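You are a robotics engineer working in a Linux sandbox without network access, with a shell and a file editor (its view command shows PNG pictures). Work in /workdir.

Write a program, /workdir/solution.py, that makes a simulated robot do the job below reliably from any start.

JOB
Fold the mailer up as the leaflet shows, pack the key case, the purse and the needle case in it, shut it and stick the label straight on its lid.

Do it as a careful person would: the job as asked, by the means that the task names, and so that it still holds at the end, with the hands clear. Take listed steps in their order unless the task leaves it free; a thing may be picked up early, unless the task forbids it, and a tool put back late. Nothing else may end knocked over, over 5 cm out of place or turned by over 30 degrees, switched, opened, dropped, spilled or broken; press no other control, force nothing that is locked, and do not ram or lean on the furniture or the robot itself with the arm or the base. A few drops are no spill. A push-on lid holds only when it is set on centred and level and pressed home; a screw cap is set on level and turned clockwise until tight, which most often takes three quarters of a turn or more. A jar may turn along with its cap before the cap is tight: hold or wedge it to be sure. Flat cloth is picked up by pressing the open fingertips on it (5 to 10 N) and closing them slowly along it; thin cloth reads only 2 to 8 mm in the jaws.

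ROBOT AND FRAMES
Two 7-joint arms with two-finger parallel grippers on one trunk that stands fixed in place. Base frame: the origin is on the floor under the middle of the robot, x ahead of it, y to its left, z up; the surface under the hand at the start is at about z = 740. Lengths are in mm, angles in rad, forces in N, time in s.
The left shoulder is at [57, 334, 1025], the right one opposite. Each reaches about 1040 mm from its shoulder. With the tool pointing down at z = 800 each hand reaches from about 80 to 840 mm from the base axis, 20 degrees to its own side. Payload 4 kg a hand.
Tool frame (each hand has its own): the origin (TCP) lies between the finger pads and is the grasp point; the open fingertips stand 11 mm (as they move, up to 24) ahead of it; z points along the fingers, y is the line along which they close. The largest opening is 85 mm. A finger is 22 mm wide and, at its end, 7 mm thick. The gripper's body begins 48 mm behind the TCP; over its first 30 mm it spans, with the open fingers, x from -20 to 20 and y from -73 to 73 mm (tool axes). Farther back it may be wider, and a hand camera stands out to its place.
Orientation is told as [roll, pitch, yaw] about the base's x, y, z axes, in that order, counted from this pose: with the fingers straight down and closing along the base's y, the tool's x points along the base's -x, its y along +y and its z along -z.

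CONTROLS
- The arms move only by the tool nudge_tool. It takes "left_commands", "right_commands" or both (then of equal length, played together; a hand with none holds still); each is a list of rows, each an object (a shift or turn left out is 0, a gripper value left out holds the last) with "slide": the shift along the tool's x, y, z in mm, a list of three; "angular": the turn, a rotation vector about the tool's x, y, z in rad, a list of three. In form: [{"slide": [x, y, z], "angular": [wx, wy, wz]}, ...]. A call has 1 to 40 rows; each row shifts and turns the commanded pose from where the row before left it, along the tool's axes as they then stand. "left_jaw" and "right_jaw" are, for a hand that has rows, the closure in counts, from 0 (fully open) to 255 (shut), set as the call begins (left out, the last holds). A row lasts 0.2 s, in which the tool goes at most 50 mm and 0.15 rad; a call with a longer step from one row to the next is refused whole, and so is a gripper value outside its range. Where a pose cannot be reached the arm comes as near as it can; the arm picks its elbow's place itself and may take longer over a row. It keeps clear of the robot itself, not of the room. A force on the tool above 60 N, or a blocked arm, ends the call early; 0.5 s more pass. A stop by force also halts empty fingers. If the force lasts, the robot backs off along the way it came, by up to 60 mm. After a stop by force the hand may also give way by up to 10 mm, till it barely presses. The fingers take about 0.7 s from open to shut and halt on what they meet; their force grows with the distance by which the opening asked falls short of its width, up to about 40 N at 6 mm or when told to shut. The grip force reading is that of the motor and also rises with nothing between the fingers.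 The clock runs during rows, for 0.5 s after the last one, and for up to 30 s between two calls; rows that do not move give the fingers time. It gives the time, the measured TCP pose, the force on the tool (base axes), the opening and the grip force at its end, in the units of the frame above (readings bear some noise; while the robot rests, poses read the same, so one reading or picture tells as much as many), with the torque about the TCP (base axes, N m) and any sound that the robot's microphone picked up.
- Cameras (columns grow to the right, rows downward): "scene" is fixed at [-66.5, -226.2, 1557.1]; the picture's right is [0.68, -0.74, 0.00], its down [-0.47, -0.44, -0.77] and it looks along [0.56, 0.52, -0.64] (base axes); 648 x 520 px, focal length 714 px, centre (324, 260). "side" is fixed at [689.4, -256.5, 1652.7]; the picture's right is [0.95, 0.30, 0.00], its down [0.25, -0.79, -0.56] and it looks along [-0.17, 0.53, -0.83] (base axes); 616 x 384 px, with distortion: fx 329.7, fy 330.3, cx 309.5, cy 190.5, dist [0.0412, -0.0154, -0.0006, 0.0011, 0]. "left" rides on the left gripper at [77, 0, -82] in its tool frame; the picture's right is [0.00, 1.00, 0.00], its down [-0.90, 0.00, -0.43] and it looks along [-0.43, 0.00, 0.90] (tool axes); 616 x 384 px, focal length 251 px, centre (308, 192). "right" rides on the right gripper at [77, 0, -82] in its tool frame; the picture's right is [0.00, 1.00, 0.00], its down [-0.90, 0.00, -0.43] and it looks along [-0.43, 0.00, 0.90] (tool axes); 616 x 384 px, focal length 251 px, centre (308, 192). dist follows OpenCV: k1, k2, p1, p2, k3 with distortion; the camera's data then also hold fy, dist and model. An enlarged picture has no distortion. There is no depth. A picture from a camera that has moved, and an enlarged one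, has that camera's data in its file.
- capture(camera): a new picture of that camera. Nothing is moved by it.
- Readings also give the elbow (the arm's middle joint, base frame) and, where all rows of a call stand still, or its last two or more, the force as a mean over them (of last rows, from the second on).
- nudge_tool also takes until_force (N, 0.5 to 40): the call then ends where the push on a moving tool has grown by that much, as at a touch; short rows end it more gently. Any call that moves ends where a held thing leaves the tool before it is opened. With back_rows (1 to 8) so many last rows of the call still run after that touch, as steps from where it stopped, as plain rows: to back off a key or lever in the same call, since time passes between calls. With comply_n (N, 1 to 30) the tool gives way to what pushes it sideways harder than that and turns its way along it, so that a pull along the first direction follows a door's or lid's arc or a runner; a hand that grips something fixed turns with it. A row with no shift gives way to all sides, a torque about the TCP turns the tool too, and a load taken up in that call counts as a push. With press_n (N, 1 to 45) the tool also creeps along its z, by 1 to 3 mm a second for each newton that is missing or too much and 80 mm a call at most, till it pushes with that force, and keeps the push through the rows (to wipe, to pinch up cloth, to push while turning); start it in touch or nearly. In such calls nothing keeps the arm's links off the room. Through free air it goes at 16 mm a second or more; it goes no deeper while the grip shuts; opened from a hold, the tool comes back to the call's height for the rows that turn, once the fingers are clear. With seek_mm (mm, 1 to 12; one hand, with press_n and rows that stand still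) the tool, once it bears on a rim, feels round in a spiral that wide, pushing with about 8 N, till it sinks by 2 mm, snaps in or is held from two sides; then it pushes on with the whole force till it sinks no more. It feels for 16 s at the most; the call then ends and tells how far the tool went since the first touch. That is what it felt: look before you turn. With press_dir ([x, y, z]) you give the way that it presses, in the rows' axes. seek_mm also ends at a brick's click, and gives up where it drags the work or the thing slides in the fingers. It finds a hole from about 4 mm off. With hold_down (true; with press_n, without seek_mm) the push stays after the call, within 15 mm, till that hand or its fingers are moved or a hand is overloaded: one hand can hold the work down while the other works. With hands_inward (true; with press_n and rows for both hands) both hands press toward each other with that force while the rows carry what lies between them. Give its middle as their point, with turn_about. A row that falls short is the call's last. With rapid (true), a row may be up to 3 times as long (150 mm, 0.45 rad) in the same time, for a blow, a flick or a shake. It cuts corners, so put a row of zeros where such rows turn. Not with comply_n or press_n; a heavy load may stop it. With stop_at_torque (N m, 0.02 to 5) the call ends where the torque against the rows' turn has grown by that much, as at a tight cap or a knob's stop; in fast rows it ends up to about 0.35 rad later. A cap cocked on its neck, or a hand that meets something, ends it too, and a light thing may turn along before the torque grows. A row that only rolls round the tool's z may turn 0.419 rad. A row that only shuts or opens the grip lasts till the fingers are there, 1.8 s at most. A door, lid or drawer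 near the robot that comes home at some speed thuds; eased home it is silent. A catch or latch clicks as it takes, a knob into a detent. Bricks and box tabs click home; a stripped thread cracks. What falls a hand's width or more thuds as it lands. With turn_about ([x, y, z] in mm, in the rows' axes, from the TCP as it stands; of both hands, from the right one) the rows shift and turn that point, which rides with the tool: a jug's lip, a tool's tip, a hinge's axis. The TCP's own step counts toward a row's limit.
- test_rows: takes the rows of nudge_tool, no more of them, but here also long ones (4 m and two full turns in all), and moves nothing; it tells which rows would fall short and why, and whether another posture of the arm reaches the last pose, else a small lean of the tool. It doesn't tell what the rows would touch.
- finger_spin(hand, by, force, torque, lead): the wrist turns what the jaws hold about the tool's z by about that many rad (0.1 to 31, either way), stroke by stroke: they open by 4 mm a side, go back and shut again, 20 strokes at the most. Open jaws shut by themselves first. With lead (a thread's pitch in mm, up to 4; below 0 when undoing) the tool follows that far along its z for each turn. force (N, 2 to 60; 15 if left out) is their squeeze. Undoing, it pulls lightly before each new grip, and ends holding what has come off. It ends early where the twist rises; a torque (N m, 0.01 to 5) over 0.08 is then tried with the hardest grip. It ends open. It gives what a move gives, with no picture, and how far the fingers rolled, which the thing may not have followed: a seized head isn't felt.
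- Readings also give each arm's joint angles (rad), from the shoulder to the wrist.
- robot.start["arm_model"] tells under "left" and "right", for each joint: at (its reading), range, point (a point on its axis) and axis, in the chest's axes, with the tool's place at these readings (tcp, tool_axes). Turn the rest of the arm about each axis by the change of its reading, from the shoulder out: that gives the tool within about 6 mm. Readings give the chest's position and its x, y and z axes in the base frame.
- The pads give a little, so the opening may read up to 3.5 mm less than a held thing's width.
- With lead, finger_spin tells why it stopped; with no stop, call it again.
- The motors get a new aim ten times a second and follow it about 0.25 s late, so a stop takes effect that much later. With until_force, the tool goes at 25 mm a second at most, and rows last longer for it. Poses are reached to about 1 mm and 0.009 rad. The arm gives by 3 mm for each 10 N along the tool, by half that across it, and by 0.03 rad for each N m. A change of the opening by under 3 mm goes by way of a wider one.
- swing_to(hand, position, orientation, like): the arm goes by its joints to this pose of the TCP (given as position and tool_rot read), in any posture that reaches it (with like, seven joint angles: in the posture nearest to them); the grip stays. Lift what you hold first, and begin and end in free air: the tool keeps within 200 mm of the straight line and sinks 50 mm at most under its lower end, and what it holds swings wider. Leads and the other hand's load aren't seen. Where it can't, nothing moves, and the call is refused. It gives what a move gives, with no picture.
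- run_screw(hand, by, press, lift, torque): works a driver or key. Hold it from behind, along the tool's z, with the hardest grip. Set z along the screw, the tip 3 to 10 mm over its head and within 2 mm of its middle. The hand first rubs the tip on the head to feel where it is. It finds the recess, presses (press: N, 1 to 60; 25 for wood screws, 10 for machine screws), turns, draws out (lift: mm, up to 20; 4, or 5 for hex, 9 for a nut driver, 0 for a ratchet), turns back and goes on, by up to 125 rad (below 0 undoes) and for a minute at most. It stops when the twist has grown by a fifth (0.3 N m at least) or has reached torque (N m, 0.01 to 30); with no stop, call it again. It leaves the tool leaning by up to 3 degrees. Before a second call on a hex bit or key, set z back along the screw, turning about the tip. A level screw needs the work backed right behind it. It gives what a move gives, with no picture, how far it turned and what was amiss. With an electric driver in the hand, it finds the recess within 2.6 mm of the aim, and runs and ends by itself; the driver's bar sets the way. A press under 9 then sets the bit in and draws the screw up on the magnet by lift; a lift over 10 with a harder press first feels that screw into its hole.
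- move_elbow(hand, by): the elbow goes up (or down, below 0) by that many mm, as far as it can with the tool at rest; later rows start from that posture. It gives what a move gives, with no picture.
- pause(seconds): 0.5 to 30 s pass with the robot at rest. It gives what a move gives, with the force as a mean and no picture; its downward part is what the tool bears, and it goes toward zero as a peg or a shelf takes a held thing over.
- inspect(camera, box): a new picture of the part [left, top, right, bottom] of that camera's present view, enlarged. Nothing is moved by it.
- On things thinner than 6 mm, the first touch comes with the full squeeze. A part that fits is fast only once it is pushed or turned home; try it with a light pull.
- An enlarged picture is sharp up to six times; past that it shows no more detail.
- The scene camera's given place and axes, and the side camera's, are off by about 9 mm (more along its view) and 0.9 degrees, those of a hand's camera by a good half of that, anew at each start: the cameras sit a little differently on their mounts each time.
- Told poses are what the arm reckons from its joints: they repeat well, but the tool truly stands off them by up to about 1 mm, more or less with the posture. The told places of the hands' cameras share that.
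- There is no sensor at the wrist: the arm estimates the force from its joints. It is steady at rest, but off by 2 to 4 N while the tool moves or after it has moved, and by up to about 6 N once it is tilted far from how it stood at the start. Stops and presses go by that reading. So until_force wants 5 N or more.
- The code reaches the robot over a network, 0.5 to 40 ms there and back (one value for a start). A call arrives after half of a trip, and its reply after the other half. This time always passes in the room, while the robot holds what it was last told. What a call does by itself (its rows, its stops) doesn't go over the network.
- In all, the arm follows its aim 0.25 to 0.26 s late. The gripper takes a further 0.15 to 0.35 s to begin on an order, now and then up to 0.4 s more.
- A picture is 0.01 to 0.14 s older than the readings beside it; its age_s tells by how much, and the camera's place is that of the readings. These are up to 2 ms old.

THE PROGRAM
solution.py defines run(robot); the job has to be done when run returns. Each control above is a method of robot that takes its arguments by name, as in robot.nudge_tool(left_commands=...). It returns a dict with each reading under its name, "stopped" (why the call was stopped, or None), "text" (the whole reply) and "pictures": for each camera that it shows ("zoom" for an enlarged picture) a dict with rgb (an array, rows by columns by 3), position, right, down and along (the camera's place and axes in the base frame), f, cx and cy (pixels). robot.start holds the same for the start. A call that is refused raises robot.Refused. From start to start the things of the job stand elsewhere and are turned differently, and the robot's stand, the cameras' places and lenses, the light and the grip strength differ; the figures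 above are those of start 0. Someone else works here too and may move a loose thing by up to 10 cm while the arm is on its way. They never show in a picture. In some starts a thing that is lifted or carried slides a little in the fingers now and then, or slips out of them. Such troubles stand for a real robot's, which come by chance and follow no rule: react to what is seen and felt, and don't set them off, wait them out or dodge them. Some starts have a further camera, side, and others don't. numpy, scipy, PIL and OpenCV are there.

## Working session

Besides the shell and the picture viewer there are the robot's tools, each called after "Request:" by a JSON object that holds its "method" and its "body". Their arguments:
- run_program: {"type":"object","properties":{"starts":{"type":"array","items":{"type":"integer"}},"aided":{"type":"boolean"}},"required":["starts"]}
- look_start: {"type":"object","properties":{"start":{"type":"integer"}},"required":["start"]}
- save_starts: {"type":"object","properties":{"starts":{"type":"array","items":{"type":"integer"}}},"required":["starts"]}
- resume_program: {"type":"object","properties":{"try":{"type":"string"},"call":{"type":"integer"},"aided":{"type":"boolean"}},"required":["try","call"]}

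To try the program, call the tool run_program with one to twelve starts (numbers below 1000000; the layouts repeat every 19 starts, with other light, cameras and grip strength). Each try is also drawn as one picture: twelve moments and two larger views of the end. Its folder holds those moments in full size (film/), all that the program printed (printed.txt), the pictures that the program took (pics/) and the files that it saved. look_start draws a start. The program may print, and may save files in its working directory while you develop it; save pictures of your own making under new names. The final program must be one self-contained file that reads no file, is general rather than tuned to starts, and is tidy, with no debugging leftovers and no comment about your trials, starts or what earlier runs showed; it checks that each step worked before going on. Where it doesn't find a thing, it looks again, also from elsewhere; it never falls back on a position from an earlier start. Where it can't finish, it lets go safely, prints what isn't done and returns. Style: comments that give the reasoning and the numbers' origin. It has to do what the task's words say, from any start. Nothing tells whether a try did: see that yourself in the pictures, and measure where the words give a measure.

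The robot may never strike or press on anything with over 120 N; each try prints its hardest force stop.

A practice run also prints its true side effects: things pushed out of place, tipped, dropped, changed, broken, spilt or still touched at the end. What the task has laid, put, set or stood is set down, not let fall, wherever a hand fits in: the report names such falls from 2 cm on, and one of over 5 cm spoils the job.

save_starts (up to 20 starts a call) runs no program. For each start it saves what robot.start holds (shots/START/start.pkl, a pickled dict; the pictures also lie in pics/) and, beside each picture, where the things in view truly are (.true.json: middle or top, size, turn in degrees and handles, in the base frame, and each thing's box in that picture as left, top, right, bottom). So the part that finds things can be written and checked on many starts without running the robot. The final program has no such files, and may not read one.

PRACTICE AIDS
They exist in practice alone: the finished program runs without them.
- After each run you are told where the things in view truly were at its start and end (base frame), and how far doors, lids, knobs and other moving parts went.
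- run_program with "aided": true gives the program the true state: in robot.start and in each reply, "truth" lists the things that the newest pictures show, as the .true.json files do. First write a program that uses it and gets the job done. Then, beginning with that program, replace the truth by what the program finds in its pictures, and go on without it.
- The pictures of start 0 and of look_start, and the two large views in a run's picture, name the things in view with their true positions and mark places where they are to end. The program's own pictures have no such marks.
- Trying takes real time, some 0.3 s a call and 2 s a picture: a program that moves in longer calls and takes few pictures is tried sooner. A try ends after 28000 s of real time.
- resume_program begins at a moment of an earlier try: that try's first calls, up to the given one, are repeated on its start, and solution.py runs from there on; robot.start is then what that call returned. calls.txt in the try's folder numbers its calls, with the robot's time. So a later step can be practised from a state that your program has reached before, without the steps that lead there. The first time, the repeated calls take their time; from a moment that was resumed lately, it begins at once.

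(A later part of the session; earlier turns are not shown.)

```bash
cd /workdir && for s in 0 3 14 17 7 16; do echo "=== $s"; grep -v "survey\|left the tool" runs/065_start$s/log.txt | cut -c1-200; done
```

```text
=== 0
edge 256.0 mounts [ 3.2 -5.2  6.2 -0.1  0.2  0.5] [-6.4 -0.1 -1.3  0.4  0.   0.3]
== make_room #10 t11 real 24
#13 t17 make_room blank at [414 255] -94 err [ 2.4 -0.2] 0.4 | 
#20 t30 picked w52.0 purse true [629.0, 473.0, 749.0] 101.0 tilt 0 err [ 1.5 -1. ] 1
#28 t43 make_room blank at [414 255] -94 err [ 2.5 -0.4] 0.4 | 
drag to [447. 261.] -94 B [500. 235.] C [600. 235.]
#37 t57 make_room blank at [438 261] -94 err [ 1.9 -0.6] -0.2 | 
drag to [447. 261.] -94 B [500. 235.] C [600. 235.]
#46 t72 make_room blank at [445 262] -94 err [ 1.8 -1.1] -0.4 | 
== front_wall #46 t72 real 140
#52 t82 front_wall look at [446 264] -94 err [ 2.7 -0.6] 0.0 | 
  #53 limit left [0.04, 0.55, -0.11, 2.51, 0.57, 0.11, -0.63]
  #56 STOP stopped in row 10 (right hand): the force on the tool passed its limit at 60 N (the readings are from after th
FAILED #56 t93 front_wall a move was stopped: stopped in row 10 (right hand): the force on the tool passed its limit at 60 N (the readin ['front_wall:1245', 'prise:1228', 'go:990', 'both:993', 'go:199
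{'front': 3.7, 'back': 0.1, 'lid': -0.1, 'flap': -0.0, 'lo': 0.3, 'lt': 0.0, 'li': 0.0, 'lfe': 0.1, 'lbe': 0.3, 'lw': 0.0, 'ro': 0.5, 'rt': 0.3, 'ri': -0.0, 'rfe': 0.0, 'rbe': 0.0, 'rw': 0.0}
=== 3
edge 208.0 mounts [ 4.3 -4.4 11.6  0.1 -0.4  0.1] [-7.6  2.8  3.7 -0.2  0.2 -0.1]
== make_room #10 t11 real 23
#13 t17 make_room blank at [409 266] -97 err [ 1.8 -1.5] 0.0 | 
#20 t32 picked w47.5 key case true [376.0, 573.0, 748.0] 154.0 tilt 0 err [-1.   0.5] 0
#28 t46 make_room blank at [409 266] -97 err [ 1.3 -1.2] 0.0 | 
#35 t57 picked w53.6 purse true [564.0, 605.0, 749.0] 5.0 tilt 0 err [-0.5 -2. ] -5
#43 t69 make_room blank at [409 266] -97 err [ 1.8 -1.2] 0.1 | 
  #47 limit left [-1.75, 1.01, -1.5, 2.53, -1.49, -0.86, 1.91]
  #47 left hand out of reach, approached as far as the arm can: row 25 (row 25: joint 4 at its end (1 is at the shoulder); short by 2.0 mm and 0.052 rad)
FAILED #47 t87 make_room a move was stopped: out of reach ['make_room:1080', 'move_item:1171', 'pick:1701', 'pick:1136', 'go:199']
{'front': 0.0, 'back': -0.0, 'lid': -0.0, 'lo': 0.0, 'lt': 0.0, 'li': 0.0, 'lfe': -0.0, 'lbe': 0.0, 'lw': 0.0, 'ro': 0.0, 'rt': 0.0, 'ri': 0.0, 'rfe': -0.0, 'rbe': 0.0, 'rw': 0.0}
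  #51 limit left [-1.75, 1.0, -1.5, 2.53, -1.49, -0.86, 1.9]
=== 14
edge 304.0 mounts [ 2.3 -1.7 -0.9 -0.  -0.   0.1] [-5.  -2.9 -2.8 -0.2 -0.2  0. ]
== make_room #10 t11 real 23
#13 t17 make_room blank at [477 252] -118 err [1.7 1.3] 0.3 | 
  #14 limit left [-0.78, 0.19, -0.66, 2.53, 1.4, 0.3, -1.76]
  #14 left hand out of reach, approached as far as the arm can: row 9 (row 9: joint 4 at its end (1 is at the shoulder); short by 21.0 mm and 0.0 rad)
FAILED #14 t23 make_room a move was stopped: out of reach ['make_room:1080', 'move_item:1171', 'pick:1701', 'pick:1136', 'go:199']
{'front': 0.0, 'back': -0.0, 'lid': -0.0, 'lo': 0.0, 'lt': 0.0, 'li': 0.0, 'lfe': -0.0, 'lbe': 0.0, 'lw': 0.0, 'ro': 0.0, 'rt': 0.0, 'ri': 0.0, 'rfe': -0.0, 'rbe': 0.0, 'rw': 0.0}
  #18 limit left [-0.78, 0.19, -0.66, 2.53, 1.4, 0.3, -1.76]
=== 17
edge 252.0 mounts [ 3.8 -3.4 -5.6 -0.3  0.2 -0.5] [ 2.8 -2.3 -2.1  0.4 -0.1 -0.7]
== make_room #10 t12 real 25
#13 t18 make_room blank at [446 377] -64 err [ 0.6 -1.9] 0.1 | 
drag to [435. 345.] -106 B [495. 255.] C [600. 290.]
#22 t34 make_room blank at [457 349] -87 err [ 3.2 -1.3] 0.7 | 
drag to [435. 345.] -106 B [495. 255.] C [600. 290.]
#31 t49 make_room blank at [453 346] -96 err [ 1.7 -1.6] -0.4 | 
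drag to [435. 345.] -106 B [495. 255.] C [600. 290.]
#40 t64 make_room blank at [449 346] -100 err [ 1.5 -1. ] -0.3 | 
drag to [435. 345.] -106 B [495. 255.] C [600. 290.]
#49 t79 make_room blank at [448 346] -100 err [ 0.8 -0.9] -0.5 | 
drag to [435. 345.] -106 B [495. 255.] C [600. 290.]
#58 t93 make_room blank at [446 346] -102 err [ 1.6 -1.3] 0.3 | 
drag to [435. 345.] -106 B [495. 255.] C [600. 290.]
#67 t107 make_room blank at [445 346] -102 err [ 1.3 -1.1] -0.0 | 
drag to [435. 345.] -106 B [495. 255.] C [600. 290.]
#76 t122 make_room blank at [445 346] -102 err [ 1.2 -1.2] -0.1 | 
drag to [435. 345.] -106 B [495. 255.] C [600. 290.]
#85 t136 make_room blank at [445 346] -102 err [ 1.3 -1.1] -0.1 | 
drag to [435. 345.] -106 B [495. 255.] C [600. 290.]
#94 t150 make_room blank at [445 346] -102 err [ 1.2 -1.1] -0.1 | 
drag to [435. 345.] -106 B [495. 255.] C [600. 290.]
#103 t164 make_room blank at [445 346] -102 err [ 1.1 -1.3] -0.2 | 
drag to [435. 345.] -106 B [495. 255.] C [600. 290.]
#112 t177 make_room blank at [444 346] -102 err [ 1.4 -0.9] -0.3 | 
== front_wall #112 t177 real 320
#118 t188 front_wall look at [447 349] -102 err [ 2.3 -2.3] -0.2 | 
#125 t201 front_wall measure at [452 350] -102 err [ 2.7 -2.8] -0.1 front=10(10) | <<< BAD
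#132 t220 front_wall measure at [453 351] -102 err [ 0.2 -1.2] -0.0 front=83(84) lfe=-3(-1) rfe=-2(-1) | 
== back_wall #134 t224 real 404
#140 t233 raise_lid look at [452 351] -102 err [ 2.2 -0.7] 0.1 | 
#148 t246 raise_lid measure at [452 352] -102 err [ 0.5 -2.4] -0.1 flap=14(16) | 
  #154 right hand out of reach, approached as far as the arm can: row 4 (row 4: the arm would meet the other arm; short by 14.0 mm and 0.0 rad)
FAILED #154 t261 back_wall a move was stopped: out of reach ['back_wall:1297', 'f:1733', 'raise_lid:1283', 'let_go:1026', 'go:990', 'both:993', 'go:199']
{'front': 83.7, 'back': -0.0, 'lid': -0.0, 'flap': 89.9, 'lo': 0.0, 'lt': 0.0, 'li': 0.0, 'lfe': -0.7, 'lbe': 0.3, 'lw': 0.3, 'ro': 0.0, 'rt': 0.2, 'rfe': -0.7, 'rbe': 0.2, 'rw': 0.4}
  #161 right hand out of reach, approached as far as the arm can: row 7 (row 7: the arm would meet the other arm; short by 15.0 mm and 0.0 rad)
=== 7
edge 304.0 mounts [ 0.4 -4.2  1.2  0.4 -0.   0.6] [-2.3  5.3 11.  -0.  -0.8  0.4]
== make_room #10 t11 real 20
#13 t16 make_room blank at [446 264] 30 err [-0.6  1.7] -0.1 | 
#20 t28 picked w47.7 key case true [495.0, 624.0, 748.0] -154.0 tilt 0 err [-1.5  2.5] 0
#28 t39 make_room blank at [446 264] 30 err [-0.5  1.8] -0.1 | 
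drag to [413.4 269.1] -29 B [510. 235.] C [600. 235.]
#37 t57 make_room blank at [453 256] 10 err [-1.   1.3] 0.2 | 
drag to [412. 287.] -53 B [510. 235.] C [600. 235.]
#46 t74 make_room blank at [468 266] -11 err [-1.3  1.5] -0.2 | 
drag to [408.1 301.1] -75 B [510. 235.] C [600. 235.]
#55 t92 make_room blank at [501 281] -26 err [-1.4  1.5] -0.3 | 
#62 t104 picked w39.9 needle case true [645.0, 597.0, 748.0] -52.0 tilt 0 err [2.5 2. ] 2
#70 t115 make_room blank at [501 281] -26 err [-1.2  1.1] 0.0 | 
drag to [423.1 326.7] -89 B [510. 235.] C [600. 235.]
#79 t135 make_room blank at [447 304] -62 err [-2.   0.7] 0.4 | 
drag to [447. 333.] -98 B [510. 235.] C [600. 235.]
#88 t153 make_room blank at [460 320] -80 err [-1.8 -0.2] -0.4 | 
drag to [447. 333.] -98 B [510. 235.] C [600. 235.]
#97 t169 make_room blank at [456 326] -91 err [-1.7 -0.8] -0.4 | 
drag to [447. 333.] -98 B [510. 235.] C [600. 235.]
#106 t182 make_room blank at [453 329] -94 err [-2.2 -0. ] -0.6 | 
== front_wall #106 t182 real 351
#112 t192 front_wall look at [455 332] -94 err [-2.5 -0.8] 0.1 | 
#119 t205 front_wall measure at [461 334] -95 err [-2.6 -1.7] -0.1 front=8(9) | 
#126 t224 front_wall measure at [461 334] -95 err [-2.3 -1. ] 0.0 front=83(84) lfe=-2(-1) rfe=-2(-1) | 
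== back_wall #128 t227 real 434
#134 t237 raise_lid look at [460 335] -95 err [-1.1  0.6] 0.1 | 
#142 t250 raise_lid measure at [460 335] -95 err [-2.7  0.8] -0.2 flap=15(15) | 
  #148 right hand out of reach, approached as far as the arm can: row 4 (row 4: the arm would meet the other arm; short by 28.0 mm and 0.0 rad)
FAILED #148 t265 back_wall a move was stopped: out of reach ['back_wall:1297', 'f:1733', 'raise_lid:1283', 'let_go:1026', 'go:990', 'both:993', 'go:199']
{'front': 83.3, 'back': -0.1, 'lid': 0.0, 'flap': 89.0, 'lo': 0.0, 'lt': -0.0, 'li': -0.0, 'lfe': -0.6, 'lbe': 0.3, 'lw': 0.7, 'ro': -0.0, 'rt': 0.2, 'ri': 0.0, 'rfe': -0.6, 'rbe': 0.2, 'rw': 0.4}
  #155 right hand out of reach, approached as far as the arm can: row 9 (row 9: the arm would meet the other arm; short by 14.0 mm and 0.0 rad)
=== 16
edge 240.0 mounts [ 3.1 -4.3 -9.6 -0.5 -0.2 -0.4] [ 1.4 -4.6 10.1 -0.2 -0.2  0.4]
== make_room #10 t11 real 23
#13 t17 make_room blank at [610 221] -86 err [-0.5 -0.8] -0.1 | 
#20 t28 picked w47.7 key case true [655.0, 575.0, 748.0] 21.0 tilt 0 err [-1.  1.] -1
#28 t38 make_room blank at [610 221] -86 err [-0.8 -0.7] -0.0 | 
#35 t52 picked w40.0 needle case true [458.0, 526.0, 748.0] 121.0 tilt 0 err [0.  2.5] -1
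#43 t64 make_room blank at [610 221] -86 err [-0.5 -0.8] -0.0 | 
drag to [465. 231.] -106 B [520. 205.] C [600. 235.]
#52 t82 make_room blank at [505 225] -95 err [-0.8 -1. ] 0.1 | 
drag to [465. 231.] -106 B [520. 205.] C [600. 235.]
#61 t97 make_room blank at [484 228] -99 err [-1.1 -1.2] -0.1 | 
drag to [465. 231.] -106 B [520. 205.] C [600. 235.]
#70 t110 make_room blank at [480 229] -100 err [-0.4 -1.4] -0.1 | 
drag to [465. 231.] -106 B [520. 205.] C [600. 235.]
#79 t124 make_room blank at [478 229] -101 err [-0.6 -1.2] 0.0 | 
drag to [465. 231.] -106 B [520. 205.] C [600. 235.]
#88 t138 make_room blank at [477 229] -101 err [-0.3 -1.2] -0.2 | 
drag to [465. 231.] -106 B [520. 205.] C [600. 235.]
#97 t153 make_room blank at [475 230] -102 err [-0.7 -1.3] -0.1 | 
drag to [465. 231.] -106 B [520. 205.] C [600. 235.]
#106 t166 make_room blank at [474 229] -103 err [-1.1 -1.2] 0.1 | 
drag to [465. 231.] -106 B [520. 205.] C [600. 235.]
#115 t180 make_room blank at [474 230] -102 err [-0.6 -1.3] 0.0 | 
== front_wall #115 t180 real 314
#121 t191 front_wall look at [475 231] -102 err [-1.4 -1.4] -0.6 | 
#128 t205 front_wall measure at [480 233] -103 err [ 0.3 -0.7] -0.3 front=13(10) | 
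#135 t224 front_wall measure at [480 233] -103 err [0.3 0. ] -0.1 front=84(84) lfe=-6(-6) rfe=-6(-6) | 
== back_wall #137 t227 real 401
#143 t236 raise_lid look at [481 234] -103 err [-0.8  0.9] 0.1 | 
  #149 limit left [0.22, 1.43, -0.01, 0.04, 0.01, 1.58, 0.01]
  #149 left hand out of reach, approached as far as the arm can: row 5 (row 5: joint 4 at its end (1 is at the shoulder); short by 9.0 mm and 0.0 rad)
FAILED #149 t248 back_wall a move was stopped: out of reach ['back_wall:1297', 'f:1733', 'raise_lid:1275', 'prise:1229', 'go:990', 'both:993', 'go:199']
{'front': 84.3, 'back': -0.1, 'lid': 0.1, 'flap': 15.9, 'lo': -0.0, 'lt': 0.5, 'li': 0.0, 'lfe': -6.0, 'lbe': 0.1, 'lw': 0.3, 'ro': -0.0, 'rt': 0.3, 'ri': -0.0, 'rfe': -6.0, 'rbe': 0.1, 'rw': 0.4}
  #154 limit left [0.22, 1.35, 0.2, 0.03, -0.2, 1.66, 0.01]
  #154 left hand out of reach, approached as far as the arm can: row 5 (row 5: joint 4 at its end (1 is at the shoulder); short by 16.0 mm and 0.0 rad)
  #157 right hand out of reach, approached as far as the arm can: row 12 (row 12: the arm would meet the other arm; short by 13.0 mm and 0.0 rad)
```

```bash
cd /workdir && ls && wc -l src/* && cat src/a_motion.py
```

```text
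__pycache__
dev
pics
runs
shots
solution.py
src
start0
tmp
  228 src/a_motion.py
  160 src/b_model.py
  337 src/c_vision.py
  129 src/d_plan.py
  111 src/e_poses.py
  630 src/f_job.py
 1595 total
import re

import cv2
import numpy as np
from scipy.spatial.transform import Rotation

HANDS = ('left', 'right')
SIDE = {'left': -1, 'right': 1}
SHOULDER = {'left': np.array([57., 334]), 'right': np.array([57., -334])}
TIP = 24.0            # the shut fingertips stand this far ahead of the TCP
CARD = 3.0            # thickness of the board; its creases lie at half of that


class Failed(Exception):
    """A step that could not be done."""


def attempts(failure, count=3):
    """Counts the tries of a step; a loop over them that is never left early fails."""
    yield from range(count)
    raise Failed(failure)


def sind(a):
    return np.sin(np.radians(a))


def cosd(a):
    return np.cos(np.radians(a))


def vec(*a):
    return np.array(a, float)


def unit(v):
    return np.asarray(v, float) / np.linalg.norm(v)


def dot(a, b):
    return (a * b).sum(-1)


def wrap(a, period=360.0):
    return (a + period / 2) % period - period / 2


def turn(rotvec):
    return cv2.Rodrigues(np.asarray(rotvec, float))[0]


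def turn_z(a):
    return turn([0, 0, np.radians(a)])


# A pose is six numbers: where the shut fingertips are (x, y, z), how many degrees the hand
# leans from upright toward x and toward y, and the bearing of the tool's x (the camera's side).
# Poses are blended number by number, so the wrist always turns the way that is meant.

def axes_of(pose):
    return turn(np.radians([-pose[4], pose[3], 0])) @ turn_z(pose[5]) @ np.diag([1., -1, -1])


def tcp_of(pose):
    return pose[:3] - TIP * axes_of(pose)[:, 2]


def pose_from(tcp, axes, near_spin):
    up = -axes[:, 2]
    lean = up[:2] / max(np.hypot(*up[:2]), 1e-9) * np.degrees(np.arccos(np.clip(up[2], -1, 1)))
    x = turn(np.radians([lean[1], -lean[0], 0])) @ axes[:, 0]
    spin = near_spin + wrap(np.degrees(np.arctan2(x[1], x[0])) - near_spin)
    return np.r_[tcp + TIP * axes[:, 2], lean, spin]


def shortening(opening):
    """How much farther back the fingertips stand than when shut: 13 mm when wide open."""
    return 13 * (opening / 85) ** 2.2


def raised(pose, dz):
    return pose + vec(0, 0, dz, 0, 0, 0)


def swung(pose, pivot, degrees):
    """The pose turned about a point by a rotation vector."""
    rotation = turn(np.radians(degrees))
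    return pose_from(pivot + rotation @ (tcp_of(pose) - pivot), rotation @ axes_of(pose), pose[5])


# Corners of the shut fingers' end, from the tip, in tool axes: the pads and their backing.
TIP_CORNERS = np.array([[sx * x, sy * y, z] for x, y, z in ((11, 6.3, 0), (7, 12.5, -6.5))
                        for sx in (-1, 1) for sy in (-1, 1)])


def touching(point, normal, hold, pads_only=False):
    """The pose in which the fingers' foremost corner along `normal` lies at `point`.

    `hold` is (lean, lean, spin). Across the normal, level, the fingers stay centred on the point.
    """
    corners = (TIP_CORNERS[:4] if pads_only else TIP_CORNERS) @ axes_of(np.r_[0, 0, 0, hold]).T
    depth = corners @ unit(normal)
    weight = np.exp((depth - depth.max()) / 0.5)
    offset = weight @ corners / weight.sum()
    offset += unit(normal) * (depth.max() - offset @ unit(normal))
    across = np.cross(normal, [0, 0, 1])
    if np.linalg.norm(across) > 1e-3:
        offset -= unit(across) * (offset @ unit(across))
    else:
        offset[:2] = 0
    return np.r_[point - offset, hold]


class Arms:
    """Both arms: turns lists of poses into the rows of nudge_tool."""

    def __init__(self, robot):
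        self.robot = robot
        self.reading = robot.start
        self.heard = []
        self.aim = {hand: self.pose(hand, 90.0) for hand in HANDS}

    def note(self, reply):
        if 'left_position' in reply:
            self.reading = reply
        self.heard += re.findall(r'[^\n]*(?:click|thud|crack|sound)[^\n]*', reply['text'])
        return reply

    def pose(self, hand, near_spin=None):
        axes = Rotation.from_euler('xyz', self.reading[hand + '_tool_rot']).as_matrix() @ np.diag([-1., 1, -1])
        return pose_from(np.array(self.reading[hand + '_position'], float), axes,
                         self.aim[hand][5] if near_spin is None else near_spin)

    def force(self, hand):
        return np.array(self.reading[hand + '_contact_force'], float)

    def width(self, hand):
        return self.reading[hand + '_grip_width']

    def rows(self, paths, speed, spin_rate):
        """Rows for hands that pass their n-th poses together, and the pose that each row heads for."""
        at = {hand: self.aim[hand] for hand in paths}
        rows, legs = {hand: [] for hand in paths}, []
        for leg in range(max(map(len, paths.values()))):
            goal = {hand: path[min(leg, len(path) - 1)] for hand, path in paths.items()}
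            seconds = 0.0
            for hand in paths:
                change = np.abs(goal[hand] - at[hand])
                # A row turns 0.15 rad at most (43 degrees a second), a pure roll 0.419 rad.
                rate = spin_rate or (115.0 if change[:5].max() < 1e-6 else 42.0)
                seconds = max(seconds, np.linalg.norm(tcp_of(goal[hand]) - tcp_of(at[hand])) / speed,
                              (np.hypot(*change[3:5]) + change[5]) / rate)
            count = max(1, int(np.ceil(seconds / 0.2 - 1e-6)))     # a row lasts 0.2 s
            for hand in paths:
                steps = np.linspace(at[hand], goal[hand], count + 1)
                for a, b in zip(steps, steps[1:]):
                    axes = axes_of(a)
                    rows[hand].append({'slide': (axes.T @ (tcp_of(b) - tcp_of(a))).tolist(),
                                       'angular': Rotation.from_matrix(axes.T @ axes_of(b)).as_rotvec().tolist()})
            at, legs = goal, legs + [leg] * count
        return rows, legs

    def move(self, paths, speed=200.0, spin_rate=None, jaws=None, wait=0, loaded=False, **options):
        """Moves hands along {hand: [poses]}; jaws is {hand: opening in mm}.

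        The arm is soft, so under load (`loaded`) the aim, not the reading, is where the next
        move starts from. Returns why the move was stopped, or None.
        """
        paths = {hand: [np.asarray(p, float) for p in path] for hand, path in paths.items()}
        for hand, opening in (jaws or {}).items():
            options[hand + '_jaw'] = int(np.clip(round((85.3 - opening) / 0.336), 0, 255)) if opening else 255
        while True:
            rows, legs = self.rows(paths, speed, spin_rate)
            for hand in rows:
                rows[hand] += [{'slide': [0, 0, 0]}] * wait
            for first in range(0, len(legs) + wait, 40):
                reply = self.note(self.robot.nudge_tool(
                    **{hand + '_commands': r[first:first + 40] for hand, r in rows.items()}, **options))
                stopped = reply['stopped'] or ('out of reach' if 'short by' in reply['text'] else None)
                if stopped:
                    break
            for hand, path in paths.items():
                self.aim[hand] = path[-1]
                now = self.pose(hand)
                adrift = np.linalg.norm(now[:3] - path[-1][:3]) > 1.5 or np.abs(now[3:] - path[-1][3:]).max() > 0.8
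                if stopped or 'press_n' in options or (adrift and not loaded):
                    self.aim[hand] = now
            if not (stopped and 'left the tool' in stopped):
                return stopped
            # Card that merely lay against both fingers counts as held; carry on from that row.
            row = re.search(r'row (\d+)', stopped)
            leg = legs[min(first + int(row[1]) - 1, len(legs) - 1)] if row else legs[-1]
            paths = {hand: path[min(leg, len(path) - 1):] for hand, path in paths.items()}

    def go(self, paths, **options):
        """A move that has to get through."""
        stopped = self.move(paths, **options)
        if stopped:
            raise Failed('a move was stopped: ' + stopped[:90])

    def wait(self, seconds):
        self.note(self.robot.pause(seconds=seconds))

    def flipped(self, hand):
        """Whether the wrist has gone through its straight position; it then soon meets a joint's limit."""
        joints = self.reading[hand + '_joint angles']
        return joints[5] < 0 or abs(joints[4]) > 1.5

    def swing(self, hand, pose):
        """Goes to a pose by the joints, ending with the elbow up and the wrist not flipped; tells if it found a way."""
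        x, y = pose[:2] - SHOULDER[hand]
        bearing, s = np.arctan2(y, x), SIDE[hand]
        like = [s * bearing, 0.5, 0, 1.4, 0, 1.2, s * wrap(np.radians(pose[5]) - bearing, 2 * np.pi)]
        angles = Rotation.from_matrix(axes_of(pose) @ np.diag([-1., 1, -1])).as_euler('xyz')
        try:
            reply = self.note(self.robot.swing_to(hand=hand, position=tcp_of(pose).tolist(),
                                                  orientation=angles.tolist(), like=[float(q) for q in like]))
        except self.robot.Refused:
            return False
        self.aim[hand] = self.pose(hand, pose[5])
        if reply['stopped']:
            raise Failed('a move was stopped: ' + reply['stopped'][:90])
        return True

    def press(self, hand, newtons, direction=(0, 0, -1), path=None, wait=3, **options):
        way = axes_of(self.aim[hand]).T @ unit(direction)
        return self.move({hand: path or [self.aim[hand]]}, wait=wait, press_n=newtons,
                         press_dir=way.tolist(), **options)
```

```bash
cd /workdir && cat src/b_model.py && cat src/d_plan.py
```

```text
# ---------------------------------------------------------------------------- the things

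def rectangle(u0, u1, v0, v1):
    return [(u0, v0), (u1, v0), (u1, v1), (u0, v1)]


TABLE = 740.0
# Length, width and height of the things to pack, the longest first.
ITEMS = {'key case': (95, 48, 17), 'purse': (76, 52, 18), 'needle case': (70, 40, 16)}
# The label lies on top of its feeder and juts out by 23 mm. Outlines are from the label's middle.
LABEL, LABEL_HEIGHT = rectangle(-46, 46, -46, 46), 75.0
FEEDER, FEEDER_ROOM = rectangle(-60, 60, -23, 96), rectangle(-80, 80, -60, 116)


def item_outline(name, margin=0):
    u, v = vec(*ITEMS[name][:2]) / 2 + margin
    return rectangle(-u, u, -v, v)


def both_sides(points):
    return points + [(-u, v) for u, v in points[::-1]]


# The blank, measured flat: u to the right and v toward the lid, from the middle of the bottom.
# Each panel: the panel it hangs on, a point of its crease, the way it points, its outline.
PANELS = {
    'bottom': (None, None, None, both_sides([(98.2, -61.4), (98.2, 61.4)])),
    'front': ('bottom', (0, -61.4), (0, -1), both_sides(
        [(0.1, -119.5), (7.8, -122.7), (11, -130.5), (95, -130.5), (95, -61.4)])),
    'back': ('bottom', (0, 61.4), (0, 1), both_sides([(95, 61.4), (95, 130.2)])),
    'lid': ('back', (0, 130.2), (0, 1), both_sides([(87, 130.2), (87, 249.6)])),
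    'flap': ('lid', (0, 249.6), (0, 1), both_sides(
        [(82.5, 249.6), (82.5, 289), (79.5, 300), (71.5, 308.5), (60, 311.5)])),
}
EAR = [(95, 65), (148.5, 65), (152.5, 69), (152.5, 113.5), (127.5, 127), (95, 128.3)]
SIDE_PANELS = {
    'outer': ('bottom', 98.2, [(98.2, -63.5), (167.3, -63.5), (167.3, 63.5), (98.2, 63.5)]),
    'top': ('outer', 167.3, [(167.3, -59.5), (174.1, -59.5), (174.1, 59.5), (167.3, 59.5)]),
    'inner': ('top', 174.1, [(174.1, -59.5), (242, -56.5), (242, -44), (245, -44), (245, -22), (242, -22),
                             (242, 22), (245, 22), (245, 44), (242, 44), (242, 56.5), (174.1, 59.5)]),
    'front ear': ('front', 95, [(u, -v) for u, v in EAR[::-1]]),
    'back ear': ('back', 95, EAR),
    'wing': ('lid', 87, [(87, 132), (103, 136), (125, 151), (140, 167), (149, 184), (149, 224), (87, 246)]),
}
OTHER = {'left': 'right', 'right': 'left'}
END = {'front': -1, 'back': 1}
PANELS.update({
    f'{side} {name}': (parent if parent in PANELS else f'{side} {parent}', (s * crease, 0), (s, 0),
                       [(s * u, v) for u, v in outline][::s])
    for side, s in SIDE.items() for name, (parent, crease, outline) in SIDE_PANELS.items()})
BLANK = [panel[3] for panel in PANELS.values()]


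def panel_frames(angles):
    """For each panel, the turn and shift that take its flat outline to its folded place."""
    frames = {'bottom': (np.eye(3), vec(0, 0, CARD / 2))}
    for name, (parent, point, way, _) in PANELS.items():
        if parent:
            fold = turn(np.radians(angles.get(name, 0.0)) * vec(way[1], -way[0], 0))
            axes, shift = frames[parent]
            point = vec(*point, 0)
            frames[name] = axes @ fold, shift + axes @ (point - fold @ point)
    return frames


def along_outline(outline, spacing):
    """Points along an anticlockwise outline, and the outward direction at each."""
    corners = np.array([(u, v, 0) for u, v in outline], float)
    points, outward = [], []
    for a, b in zip(corners, np.roll(corners, -1, 0)):
        count = int(round(np.linalg.norm(b - a) / spacing))
        points += [a + (b - a) * (i + 0.5) / count for i in range(count)]
        outward += [np.cross(unit(b - a), [0, 0, 1])] * count
    return np.array(points), np.array(outward)


def flat_map():
    """The number of the panel at each mm of the flat blank, -1 beside it; the middle is at 320, 320."""
    numbers = np.full((640, 640), -1, np.int16)
    for k, outline in enumerate(BLANK):
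        cv2.fillPoly(numbers, [np.int32((np.array(outline) + 320) * 16)], k, shift=4)
    return numbers


FLAT_MAP = flat_map()
RIMS = [along_outline(outline, 6) for outline in BLANK]
RIM_PANEL = np.concatenate([np.full(len(points), k) for k, (points, _) in enumerate(RIMS)])
RIM_POINTS, RIM_OUTWARD = (np.vstack(part) for part in zip(*RIMS))


class Place:
    """A level frame: a point and a turn about the upright, in degrees."""

    def __init__(self, x, y, yaw, z=TABLE):
        self.centre, self.yaw = vec(x, y, z), float(yaw)

    def way(self, direction):
        return np.asarray(direction, float) @ turn_z(self.yaw).T

    def point(self, points):
        return self.centre + self.way(points)

    def local(self, points):
        return (points - self.centre) @ turn_z(self.yaw)

    def out(self, pose):
        """A pose in this frame, given in the robot's."""
        pose = np.asarray(pose, float)
        return np.r_[self.point(pose[:3]), self.way([*pose[3:5], 0])[:2], pose[5] + self.yaw]

    def into(self, pose):
        return np.r_[self.local(pose[:3]), (vec(*pose[3:5], 0) @ turn_z(self.yaw))[:2], pose[5] - self.yaw]


class Mailer(Place):
    """Where the mailer is believed to lie and how far each crease is folded, in degrees."""

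    def __init__(self, x, y, yaw):
        super().__init__(x, y, yaw)
        self.angles = {name: 0.0 for name in PANELS if name != 'bottom'}

    def frames(self):
        axes, shifts = (np.array(part) for part in zip(*panel_frames(self.angles).values()))
        return turn_z(self.yaw) @ axes, self.point(shifts)

    def rim(self):
        """Points along the panels' edges and creases, in the robot's frame."""
        axes, shifts = self.frames()
        return np.einsum('nij,nj->ni', axes[RIM_PANEL], RIM_POINTS) + shifts[RIM_PANEL]

    def first_met(self, eye, points):
        """The number of the first panel on the sight line through each point, -1 for none."""
        nearest, met = np.full(len(points), np.inf), np.full(len(points), -1)
        for k, (axes, shift) in enumerate(zip(*self.frames())):
            start, rays = (eye - shift) @ axes, (points - eye) @ axes
            reach = -start[2] / np.where(rays[:, 2] == 0, 1e-9, rays[:, 2])
            u, v = np.clip(start[:2] + reach[:, None] * rays[:, :2] + 320.5, 0, 639).astype(int).T
            hit = (reach > 0) & (reach < nearest) & (FLAT_MAP[v, u] == k)
            nearest[hit], met[hit] = reach[hit], k
        return met

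    def seen_edges(self, eye):
        """The rim points that show as edges from `eye`.

        Gives their numbers, the shift from the middle of the board to its outline, the
        direction across each edge, and whether more card lies behind it.
        """
        axes, points = self.frames()[0], self.rim()
        normal, outward = axes[RIM_PANEL, :, 2], np.einsum('nij,nj->ni', axes[RIM_PANEL], RIM_OUTWARD)
        across = np.cross(points - eye, np.cross(normal, outward))
        size = np.linalg.norm(across, axis=1)
        across *= (np.where(dot(across, outward) < 0, -1, 1) / size)[:, None]
        distance = np.linalg.norm(points - eye, axis=1)
        behind = self.first_met(eye, points + across * (2.5 + 0.01 * distance)[:, None])
        alike = (behind >= 0) & (np.abs(dot(axes[behind, :, 2], normal)) > cosd(20))
        shown = (self.first_met(eye, points - 2 * outward) == RIM_PANEL) & ~alike & (size > 0.4 * distance)
        shift = normal * (np.sign(dot(normal, across)) * CARD / 2)[:, None]
        return np.flatnonzero(shown), shift[shown], across[shown], behind[shown] >= 0


# ---------------------------------------------------------------------------- planning

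def filling(*outlines):
    """Points 8 mm apart that fill the outlines."""
    cells = stamp(outlines, 0, 480, 8)
    v, u = (np.array(np.nonzero(cells)) - len(cells) // 2) * 8.0
    return np.c_[u, v, 0 * u]


# What the hands sweep round the mailer while they fold it, worked out from the poses below and the
# gripper's shape: LOW is under 30 mm (the items' height), MID under 85 (the feeder's), HIGH under 130.
FLAT = filling(*BLANK)
LOW = filling(*BLANK, rectangle(-255, 255, -120, 118), rectangle(0, 328, -24, 24), rectangle(-22, 22, 0, 352))
MID = filling(rectangle(-320, 298, -200, 120), [(130, 120), (275, 120), (235, 192), (130, 192)],
              rectangle(0, 382, -24, 24), rectangle(-70, 82, 0, 358))
HIGH = filling(rectangle(-360, 402, -60, 100), rectangle(0, 322, -210, 212), rectangle(-22, 22, 0, 422))
# The same for the left wall, and for the folded box with a finger on its right wall.
LEFT_WALL = filling(rectangle(-328, 0, -24, 24), rectangle(-255, 0, -70, 70), rectangle(-170, 105, -130, 110))
BOX = filling(rectangle(-105, 115, -68, 68))


def distances(cells):
    """For each cell of the map, the mm to the nearest of the given ones; below 0 inside them."""
    cells = np.uint8(cells)
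    return CELL * (cv2.distanceTransform(1 - cells, cv2.DIST_L2, 5) - cv2.distanceTransform(cells, cv2.DIST_L2, 5))


def gap(field, place, points):
    """The least value of a map under points given in a place's frame."""
    cells = np.int32((place.point(points)[:, :2] - GRID[0, 0]) / CELL + 0.5)
    return field[np.clip(cells[:, 1], 0, len(field) - 1), np.clip(cells[:, 0], 0, field.shape[1] - 1)].min()


def crowding(field, place, points, margin=15):
    """A cost that is 0 with the margin kept, and 1 with 8 mm of it lost."""
    return (max(0.0, margin - gap(field, place, points)) / 8) ** 2


def item_fields(items):
    return {name: distances(covered(item, [item_outline(name)])) for name, item in items.items()}


class Room:
    """Chooses places and paths on the table that keep clear of what has to stay where it is."""

    def __init__(self, blocked, edge, label):
        self.edge, self.blocked = edge, blocked
        self.feeder = distances(covered(label, [FEEDER, LABEL]))
        self.others = distances(blocked)
        self.solid = np.minimum(self.feeder, self.others)

    def places(self, items):
        """Where to fold the mailer, where to pack it and where to shut it.

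        The ranges are those in which the arms reach every pose. The heights of the other things
        are not known, so the higher a hand passes over one, the less that counts.
        """
        fields = item_fields(items).values()
        nearest = np.clip(self.edge + 55, 435, 470)      # the bottom has to lie on the table

        def cost(place):
            x, y, _ = place.centre
            return (((x - 455) / 18) ** 2 + ((y - 275) / 45) ** 2 + ((place.yaw + 92) / 8) ** 2
                    + 2 * crowding(self.solid, place, LOW) + crowding(self.feeder, place, MID, 8)
                    + 0.1 * crowding(self.others, place, MID, 8) + 0.04 * crowding(self.others, place, HIGH, 8)
                    + 0.7 * sum(gap(field, place, LOW) < 20 for field in fields))
        folding = min((Place(x, y, yaw) for x in np.arange(nearest, max(466, nearest + 1), 6)
                       for y in range(225, 351, 6) for yaw in range(-106, -89, 4)), key=cost)
        # The right hand has to reach the wing, 6 mm beyond and 129 mm to the right of the box's middle.
        packing = min((Place(x, y, folding.yaw) for x in range(480, 521, 5) for y in range(200, 291, 5)
                       if np.hypot(x + 6, y + 201) < 685),
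                      key=lambda place: (np.sum((place.centre[:2] - (510, 235)) ** 2) / 30 ** 2
                                         + crowding(self.solid, place, LEFT_WALL) + crowding(self.others, place, HIGH[HIGH[:, 0] < 0])))
        # To lower the lid the hands lean toward the robot, which the elbows allow only 600 mm out.
        shutting = min((Place(600, y, folding.yaw) for y in range(200, 321, 5)),
                       key=lambda place: ((place.centre[1] - 235) / 40) ** 2 + crowding(self.solid, place, BOX, 25))
        return folding, packing, shutting

    def drag_path(self, start, goal, items):
        """Places for the blank from start to goal: straight or bowed, turning early or late."""
        fields = item_fields(items).values()
        angle = wrap(goal.yaw - start.yaw)
        count = 2 + int(max(abs(angle) / 5, np.linalg.norm(goal.centre - start.centre) / 20))
        parts = np.linspace(0, 1, count + 1)[1:]

        def path(bow, lead):
            return [Place(*(start.centre + part * (goal.centre - start.centre))[:2] + np.sin(np.pi * part) * bow,
                          start.yaw + angle * (part + lead * part * (1 - part))) for part in parts]

        def cost(shape):
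            places = path(*shape)
            return (np.sum(shape[0] ** 2) / 60 ** 2 + shape[1] ** 2 / 2
                    + max(crowding(self.solid, place, FLAT[::3], 20) for place in places)
                    + (max(0.0, max(self.edge + 55, 340) - min(place.centre[0] for place in places)) / 8) ** 2
                    + 0.7 * sum(min(gap(field, place, FLAT[::3]) for place in places) < 20 for field in fields))
        steps = range(-80, 81, 20)
        return path(*min(((vec(x, y), lead) for x in steps for y in steps for lead in (-0.8, 0, 0.8)), key=cost))

    def spot_for(self, name, items, sweeps, blank):
        """Where an item should go if it lies under one of the sweeps, (place, points) each; else None."""
        item, swept = items[name], np.zeros(self.blocked.shape, bool)
        for place, points in sweeps:
            cells = np.int32((place.point(points)[:, :2] - GRID[0, 0]) / CELL + 0.5)
            swept[tuple(np.clip(cells[:, ::-1], 0, np.array(swept.shape) - 1).T)] = True
        swept, body = distances(swept), filling(item_outline(name))
        if gap(swept, item, body) >= 15:
            return None
        others = np.min([field for other, field in item_fields(items).items() if other != name], 0)
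        swept = np.minimum(swept, distances(covered(blank, BLANK)))
        # Beside it the open fingers need 25 mm, and the hand above them 70 from anything tall.
        return min((Place(x, y, item.yaw) for x in np.arange(max(self.edge + 70, 380), 720, 15) for y in range(500, 780, 15)),
                   key=lambda spot: (np.sum((spot.centre - item.centre) ** 2) / 150 ** 2 + crowding(swept, spot, body, 35)
                                     + crowding(others, spot, body, 40) + crowding(self.solid, spot, body, 70)))

    def label_heading(self, label, mailer):
        """The angle to the label's side from which the right hand has the most room to take it."""
        box = distances(covered(mailer, [rectangle(-100, 100, -65, 65)]))
        fingers, wrist = filling(rectangle(-25, 25, -150, 0)), filling(rectangle(-45, 45, -280, -150))

        def cost(askew):
            hand = Place(*label.point((-32, -33, 0))[:2], label.yaw + askew)
            # It comes most easily 15 degrees from the right, and at the lid its wrist must stay within reach.
            stretch = np.hypot(*(Place(*mailer.point((-12, -33, 0))[:2], mailer.yaw + askew).point((0, -290, 0))[:2]
                                 - SHOULDER['right']))
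            return (((hand.yaw + 75) / 40) ** 2 + ((askew + mailer.yaw + 75) / 25) ** 2 + max(0, stretch - 680)
                    + crowding(np.minimum(box, self.others), hand, fingers) + 0.1 * crowding(self.others, hand, wrist))
        return min(range(-20, 41, 5), key=cost)
```

```bash
cd /workdir && cat src/e_poses.py
```

```text
# ---------------------------------------------------------------------------- poses, in the mailer's frame

def on_panel(angles, name, u, v, face=-1):
    """A point of a panel's outer face (or its middle, with face 0), and the way into the box from it."""
    axes, shift = panel_frames(angles)[name]
    return axes @ vec(u, v, face * CARD / 2) + shift, axes[:, 2]


def above(pose, z):
    """The pose, raised if need be so that no corner of the fingertips is below z."""
    return raised(pose, max(0.0, z - pose[2] - (TIP_CORNERS @ axes_of(pose).T)[:, 2].min()))


def backed(pose, distance):
    return pose - np.r_[distance * axes_of(pose)[:, 2], 0, 0, 0]


def leaning(sideways, forward, spin=90):
    axes = turn([0, np.radians(sideways), 0]) @ turn([np.radians(forward), 0, 0]) @ axes_of(vec(0, 0, 0, 0, 0, spin))
    return pose_from(np.zeros(3), axes, spin)[3:]


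def finger_at(point, opening, hold, toward):
    """The pose that has one open finger's tip at `point`: the one on the side `toward`."""
    axes = axes_of(np.r_[0, 0, 0, hold])
    side = np.sign(axes[:, 1] @ toward)
    return np.r_[point - axes @ vec(0, side * opening / 2, -shortening(opening)), hold]


def round_side_crease(s, radius, angle):
    return vec(s * (98.2 + radius * cosd(angle)), 0, CARD / 2 + radius * sind(angle))


def hook_path(s, steps):
    """The lower finger of a hand that leans out 45 degrees, as a hook under a side strip."""
    return [finger_at(round_side_crease(s, *step), 70, leaning(s * 45, 0), (s, 0, 0)) for step in steps]


def roll_pose(s, curl, opening):
    """The inner finger bears on the inner wall, curled so far past upright; the outer one backs the outer wall."""
    lean = np.interp(curl, (45, 90, 120, 155), (50, 30, 15, 0))
    crease = vec(98.2 - 6.8 * sind(curl / 2), 70.6 + 6.8 * cosd(curl / 2)) + 1.5 * vec(cosd(curl), sind(curl))
    u = 100.2 - opening * cosd(lean)
    z = crease[1] + (crease[0] - u) * cosd(curl) / sind(curl) if curl < 160 else 0
    return finger_at(vec(s * u, 0, max(z, 33)), opening, leaning(s * lean, np.interp(lean, (30, 50), (20, 8))), (-s, 0, 0))


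def lid_angles(back, tilt, **more):
    """The creases with the lid tilted so far from upright toward the front."""
    return {'back': back, 'lid': 90 - back + tilt, **more}


def wing_pose(side, back, tilt, fold):
    """Pinching a wing over its upper edge, 42 mm from its crease, with the camera inward."""
    s, name = SIDE[side], side + ' wing'
    axes, shift = panel_frames(lid_angles(back, tilt, **{name: fold}))[name]
    x, z = axes @ vec(-s, 0, 0), axes @ vec(0, -1, 0)
    tip = axes @ vec(s * (87 + 42), 130.2 + 84, 0) + shift
    return pose_from(tip - TIP * z, np.stack([x, np.cross(z, x), z], 1), 90)


def flap_pose(back, tilt, fold, by_edge):
    """Shut fingertips on the flap's edge, or on its face 51 mm from its crease."""
    angles = lid_angles(back, tilt, flap=fold)
    hold = (0, -np.interp(tilt + fold, (125, 165), (35, 18)), 90)
    if by_edge:
        return backed(np.r_[on_panel(angles, 'flap', -10, 311.5, 0)[0], hold], -1.5)
    return touching(*on_panel(angles, 'flap', -10, 249.6 + 51), hold, True)


SPAN = 62      # the opening with which one finger bears on the flap and the other on the lid


def tuck_pose(back, tilt, fold):
    reach = np.interp(tilt + fold, (125, 162, 178), (48, 43, 31))
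    point, _ = on_panel(lid_angles(back, tilt, flap=fold), 'flap', -15, 249.6 + reach)
    rise = (reach + CARD / 2 * np.tan(np.radians(fold / 2))) * sind(fold)
    lean = max(0.0, np.degrees(np.arcsin(rise / SPAN)) + tilt - 90)
    point = point + vec(0, np.interp(tilt + fold, (80, 100), (6.5, 0)), 0)
    return finger_at(point, SPAN, (0, -lean, 180), (0, -1, 0))


def lid_pose(back, tilt, reach, lean):
    """The rear finger on the lid, so far from its crease."""
    return finger_at(on_panel(lid_angles(back, tilt), 'lid', -15, 130.2 + reach)[0], SPAN, (0, -lean, 180), (0, 1, 0))


PITCH = 20.0      # the hand comes down to the label at this angle, to pass over what stands before the feeder


def label_pose(roll, askew):
    """In the label's frame: its left front corner pinched, and bent up by `roll` a third of the way in."""
    axes = turn_z(askew) @ turn([np.radians(-2), 0, 0]) @ np.array([[-1., 0, 0], [0, 0, 1], [0, 1, 0]]).T
    return swung(pose_from(vec(-32, -33, 0.8) - TIP * axes[:, 2], axes, 180), vec(0, -15.3, 0.5), (-roll, 0, 0))


def grip_pose(item):
    """Astride an item, leaning 25 degrees along it as in the box; of the two ways round, the easier to reach."""
    x, y = item.centre[:2]
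    base = SHOULDER['left'] - (x, y)
    bearing = np.degrees(np.arctan2(base[1], base[0])) % 360

    def strain(spin):
        # The wrist, 300 mm up the hand, is at ease 500 mm from the shoulder; the last joint
        # can't turn the camera to within 18 degrees of the arm's own base.
        wrist = base + 300 * sind(25) * vec(cosd(spin), sind(spin))
        return abs(np.hypot(*wrist) - 500) + (0 if bearing - 325 < spin < bearing - 35 else 1000)
    spin = min(wrap(item.yaw, 180) + vec(-180, 0, 180), key=strain)
    return vec(x, y, TABLE + 2, -25 * cosd(spin), -25 * sind(spin), spin)
```

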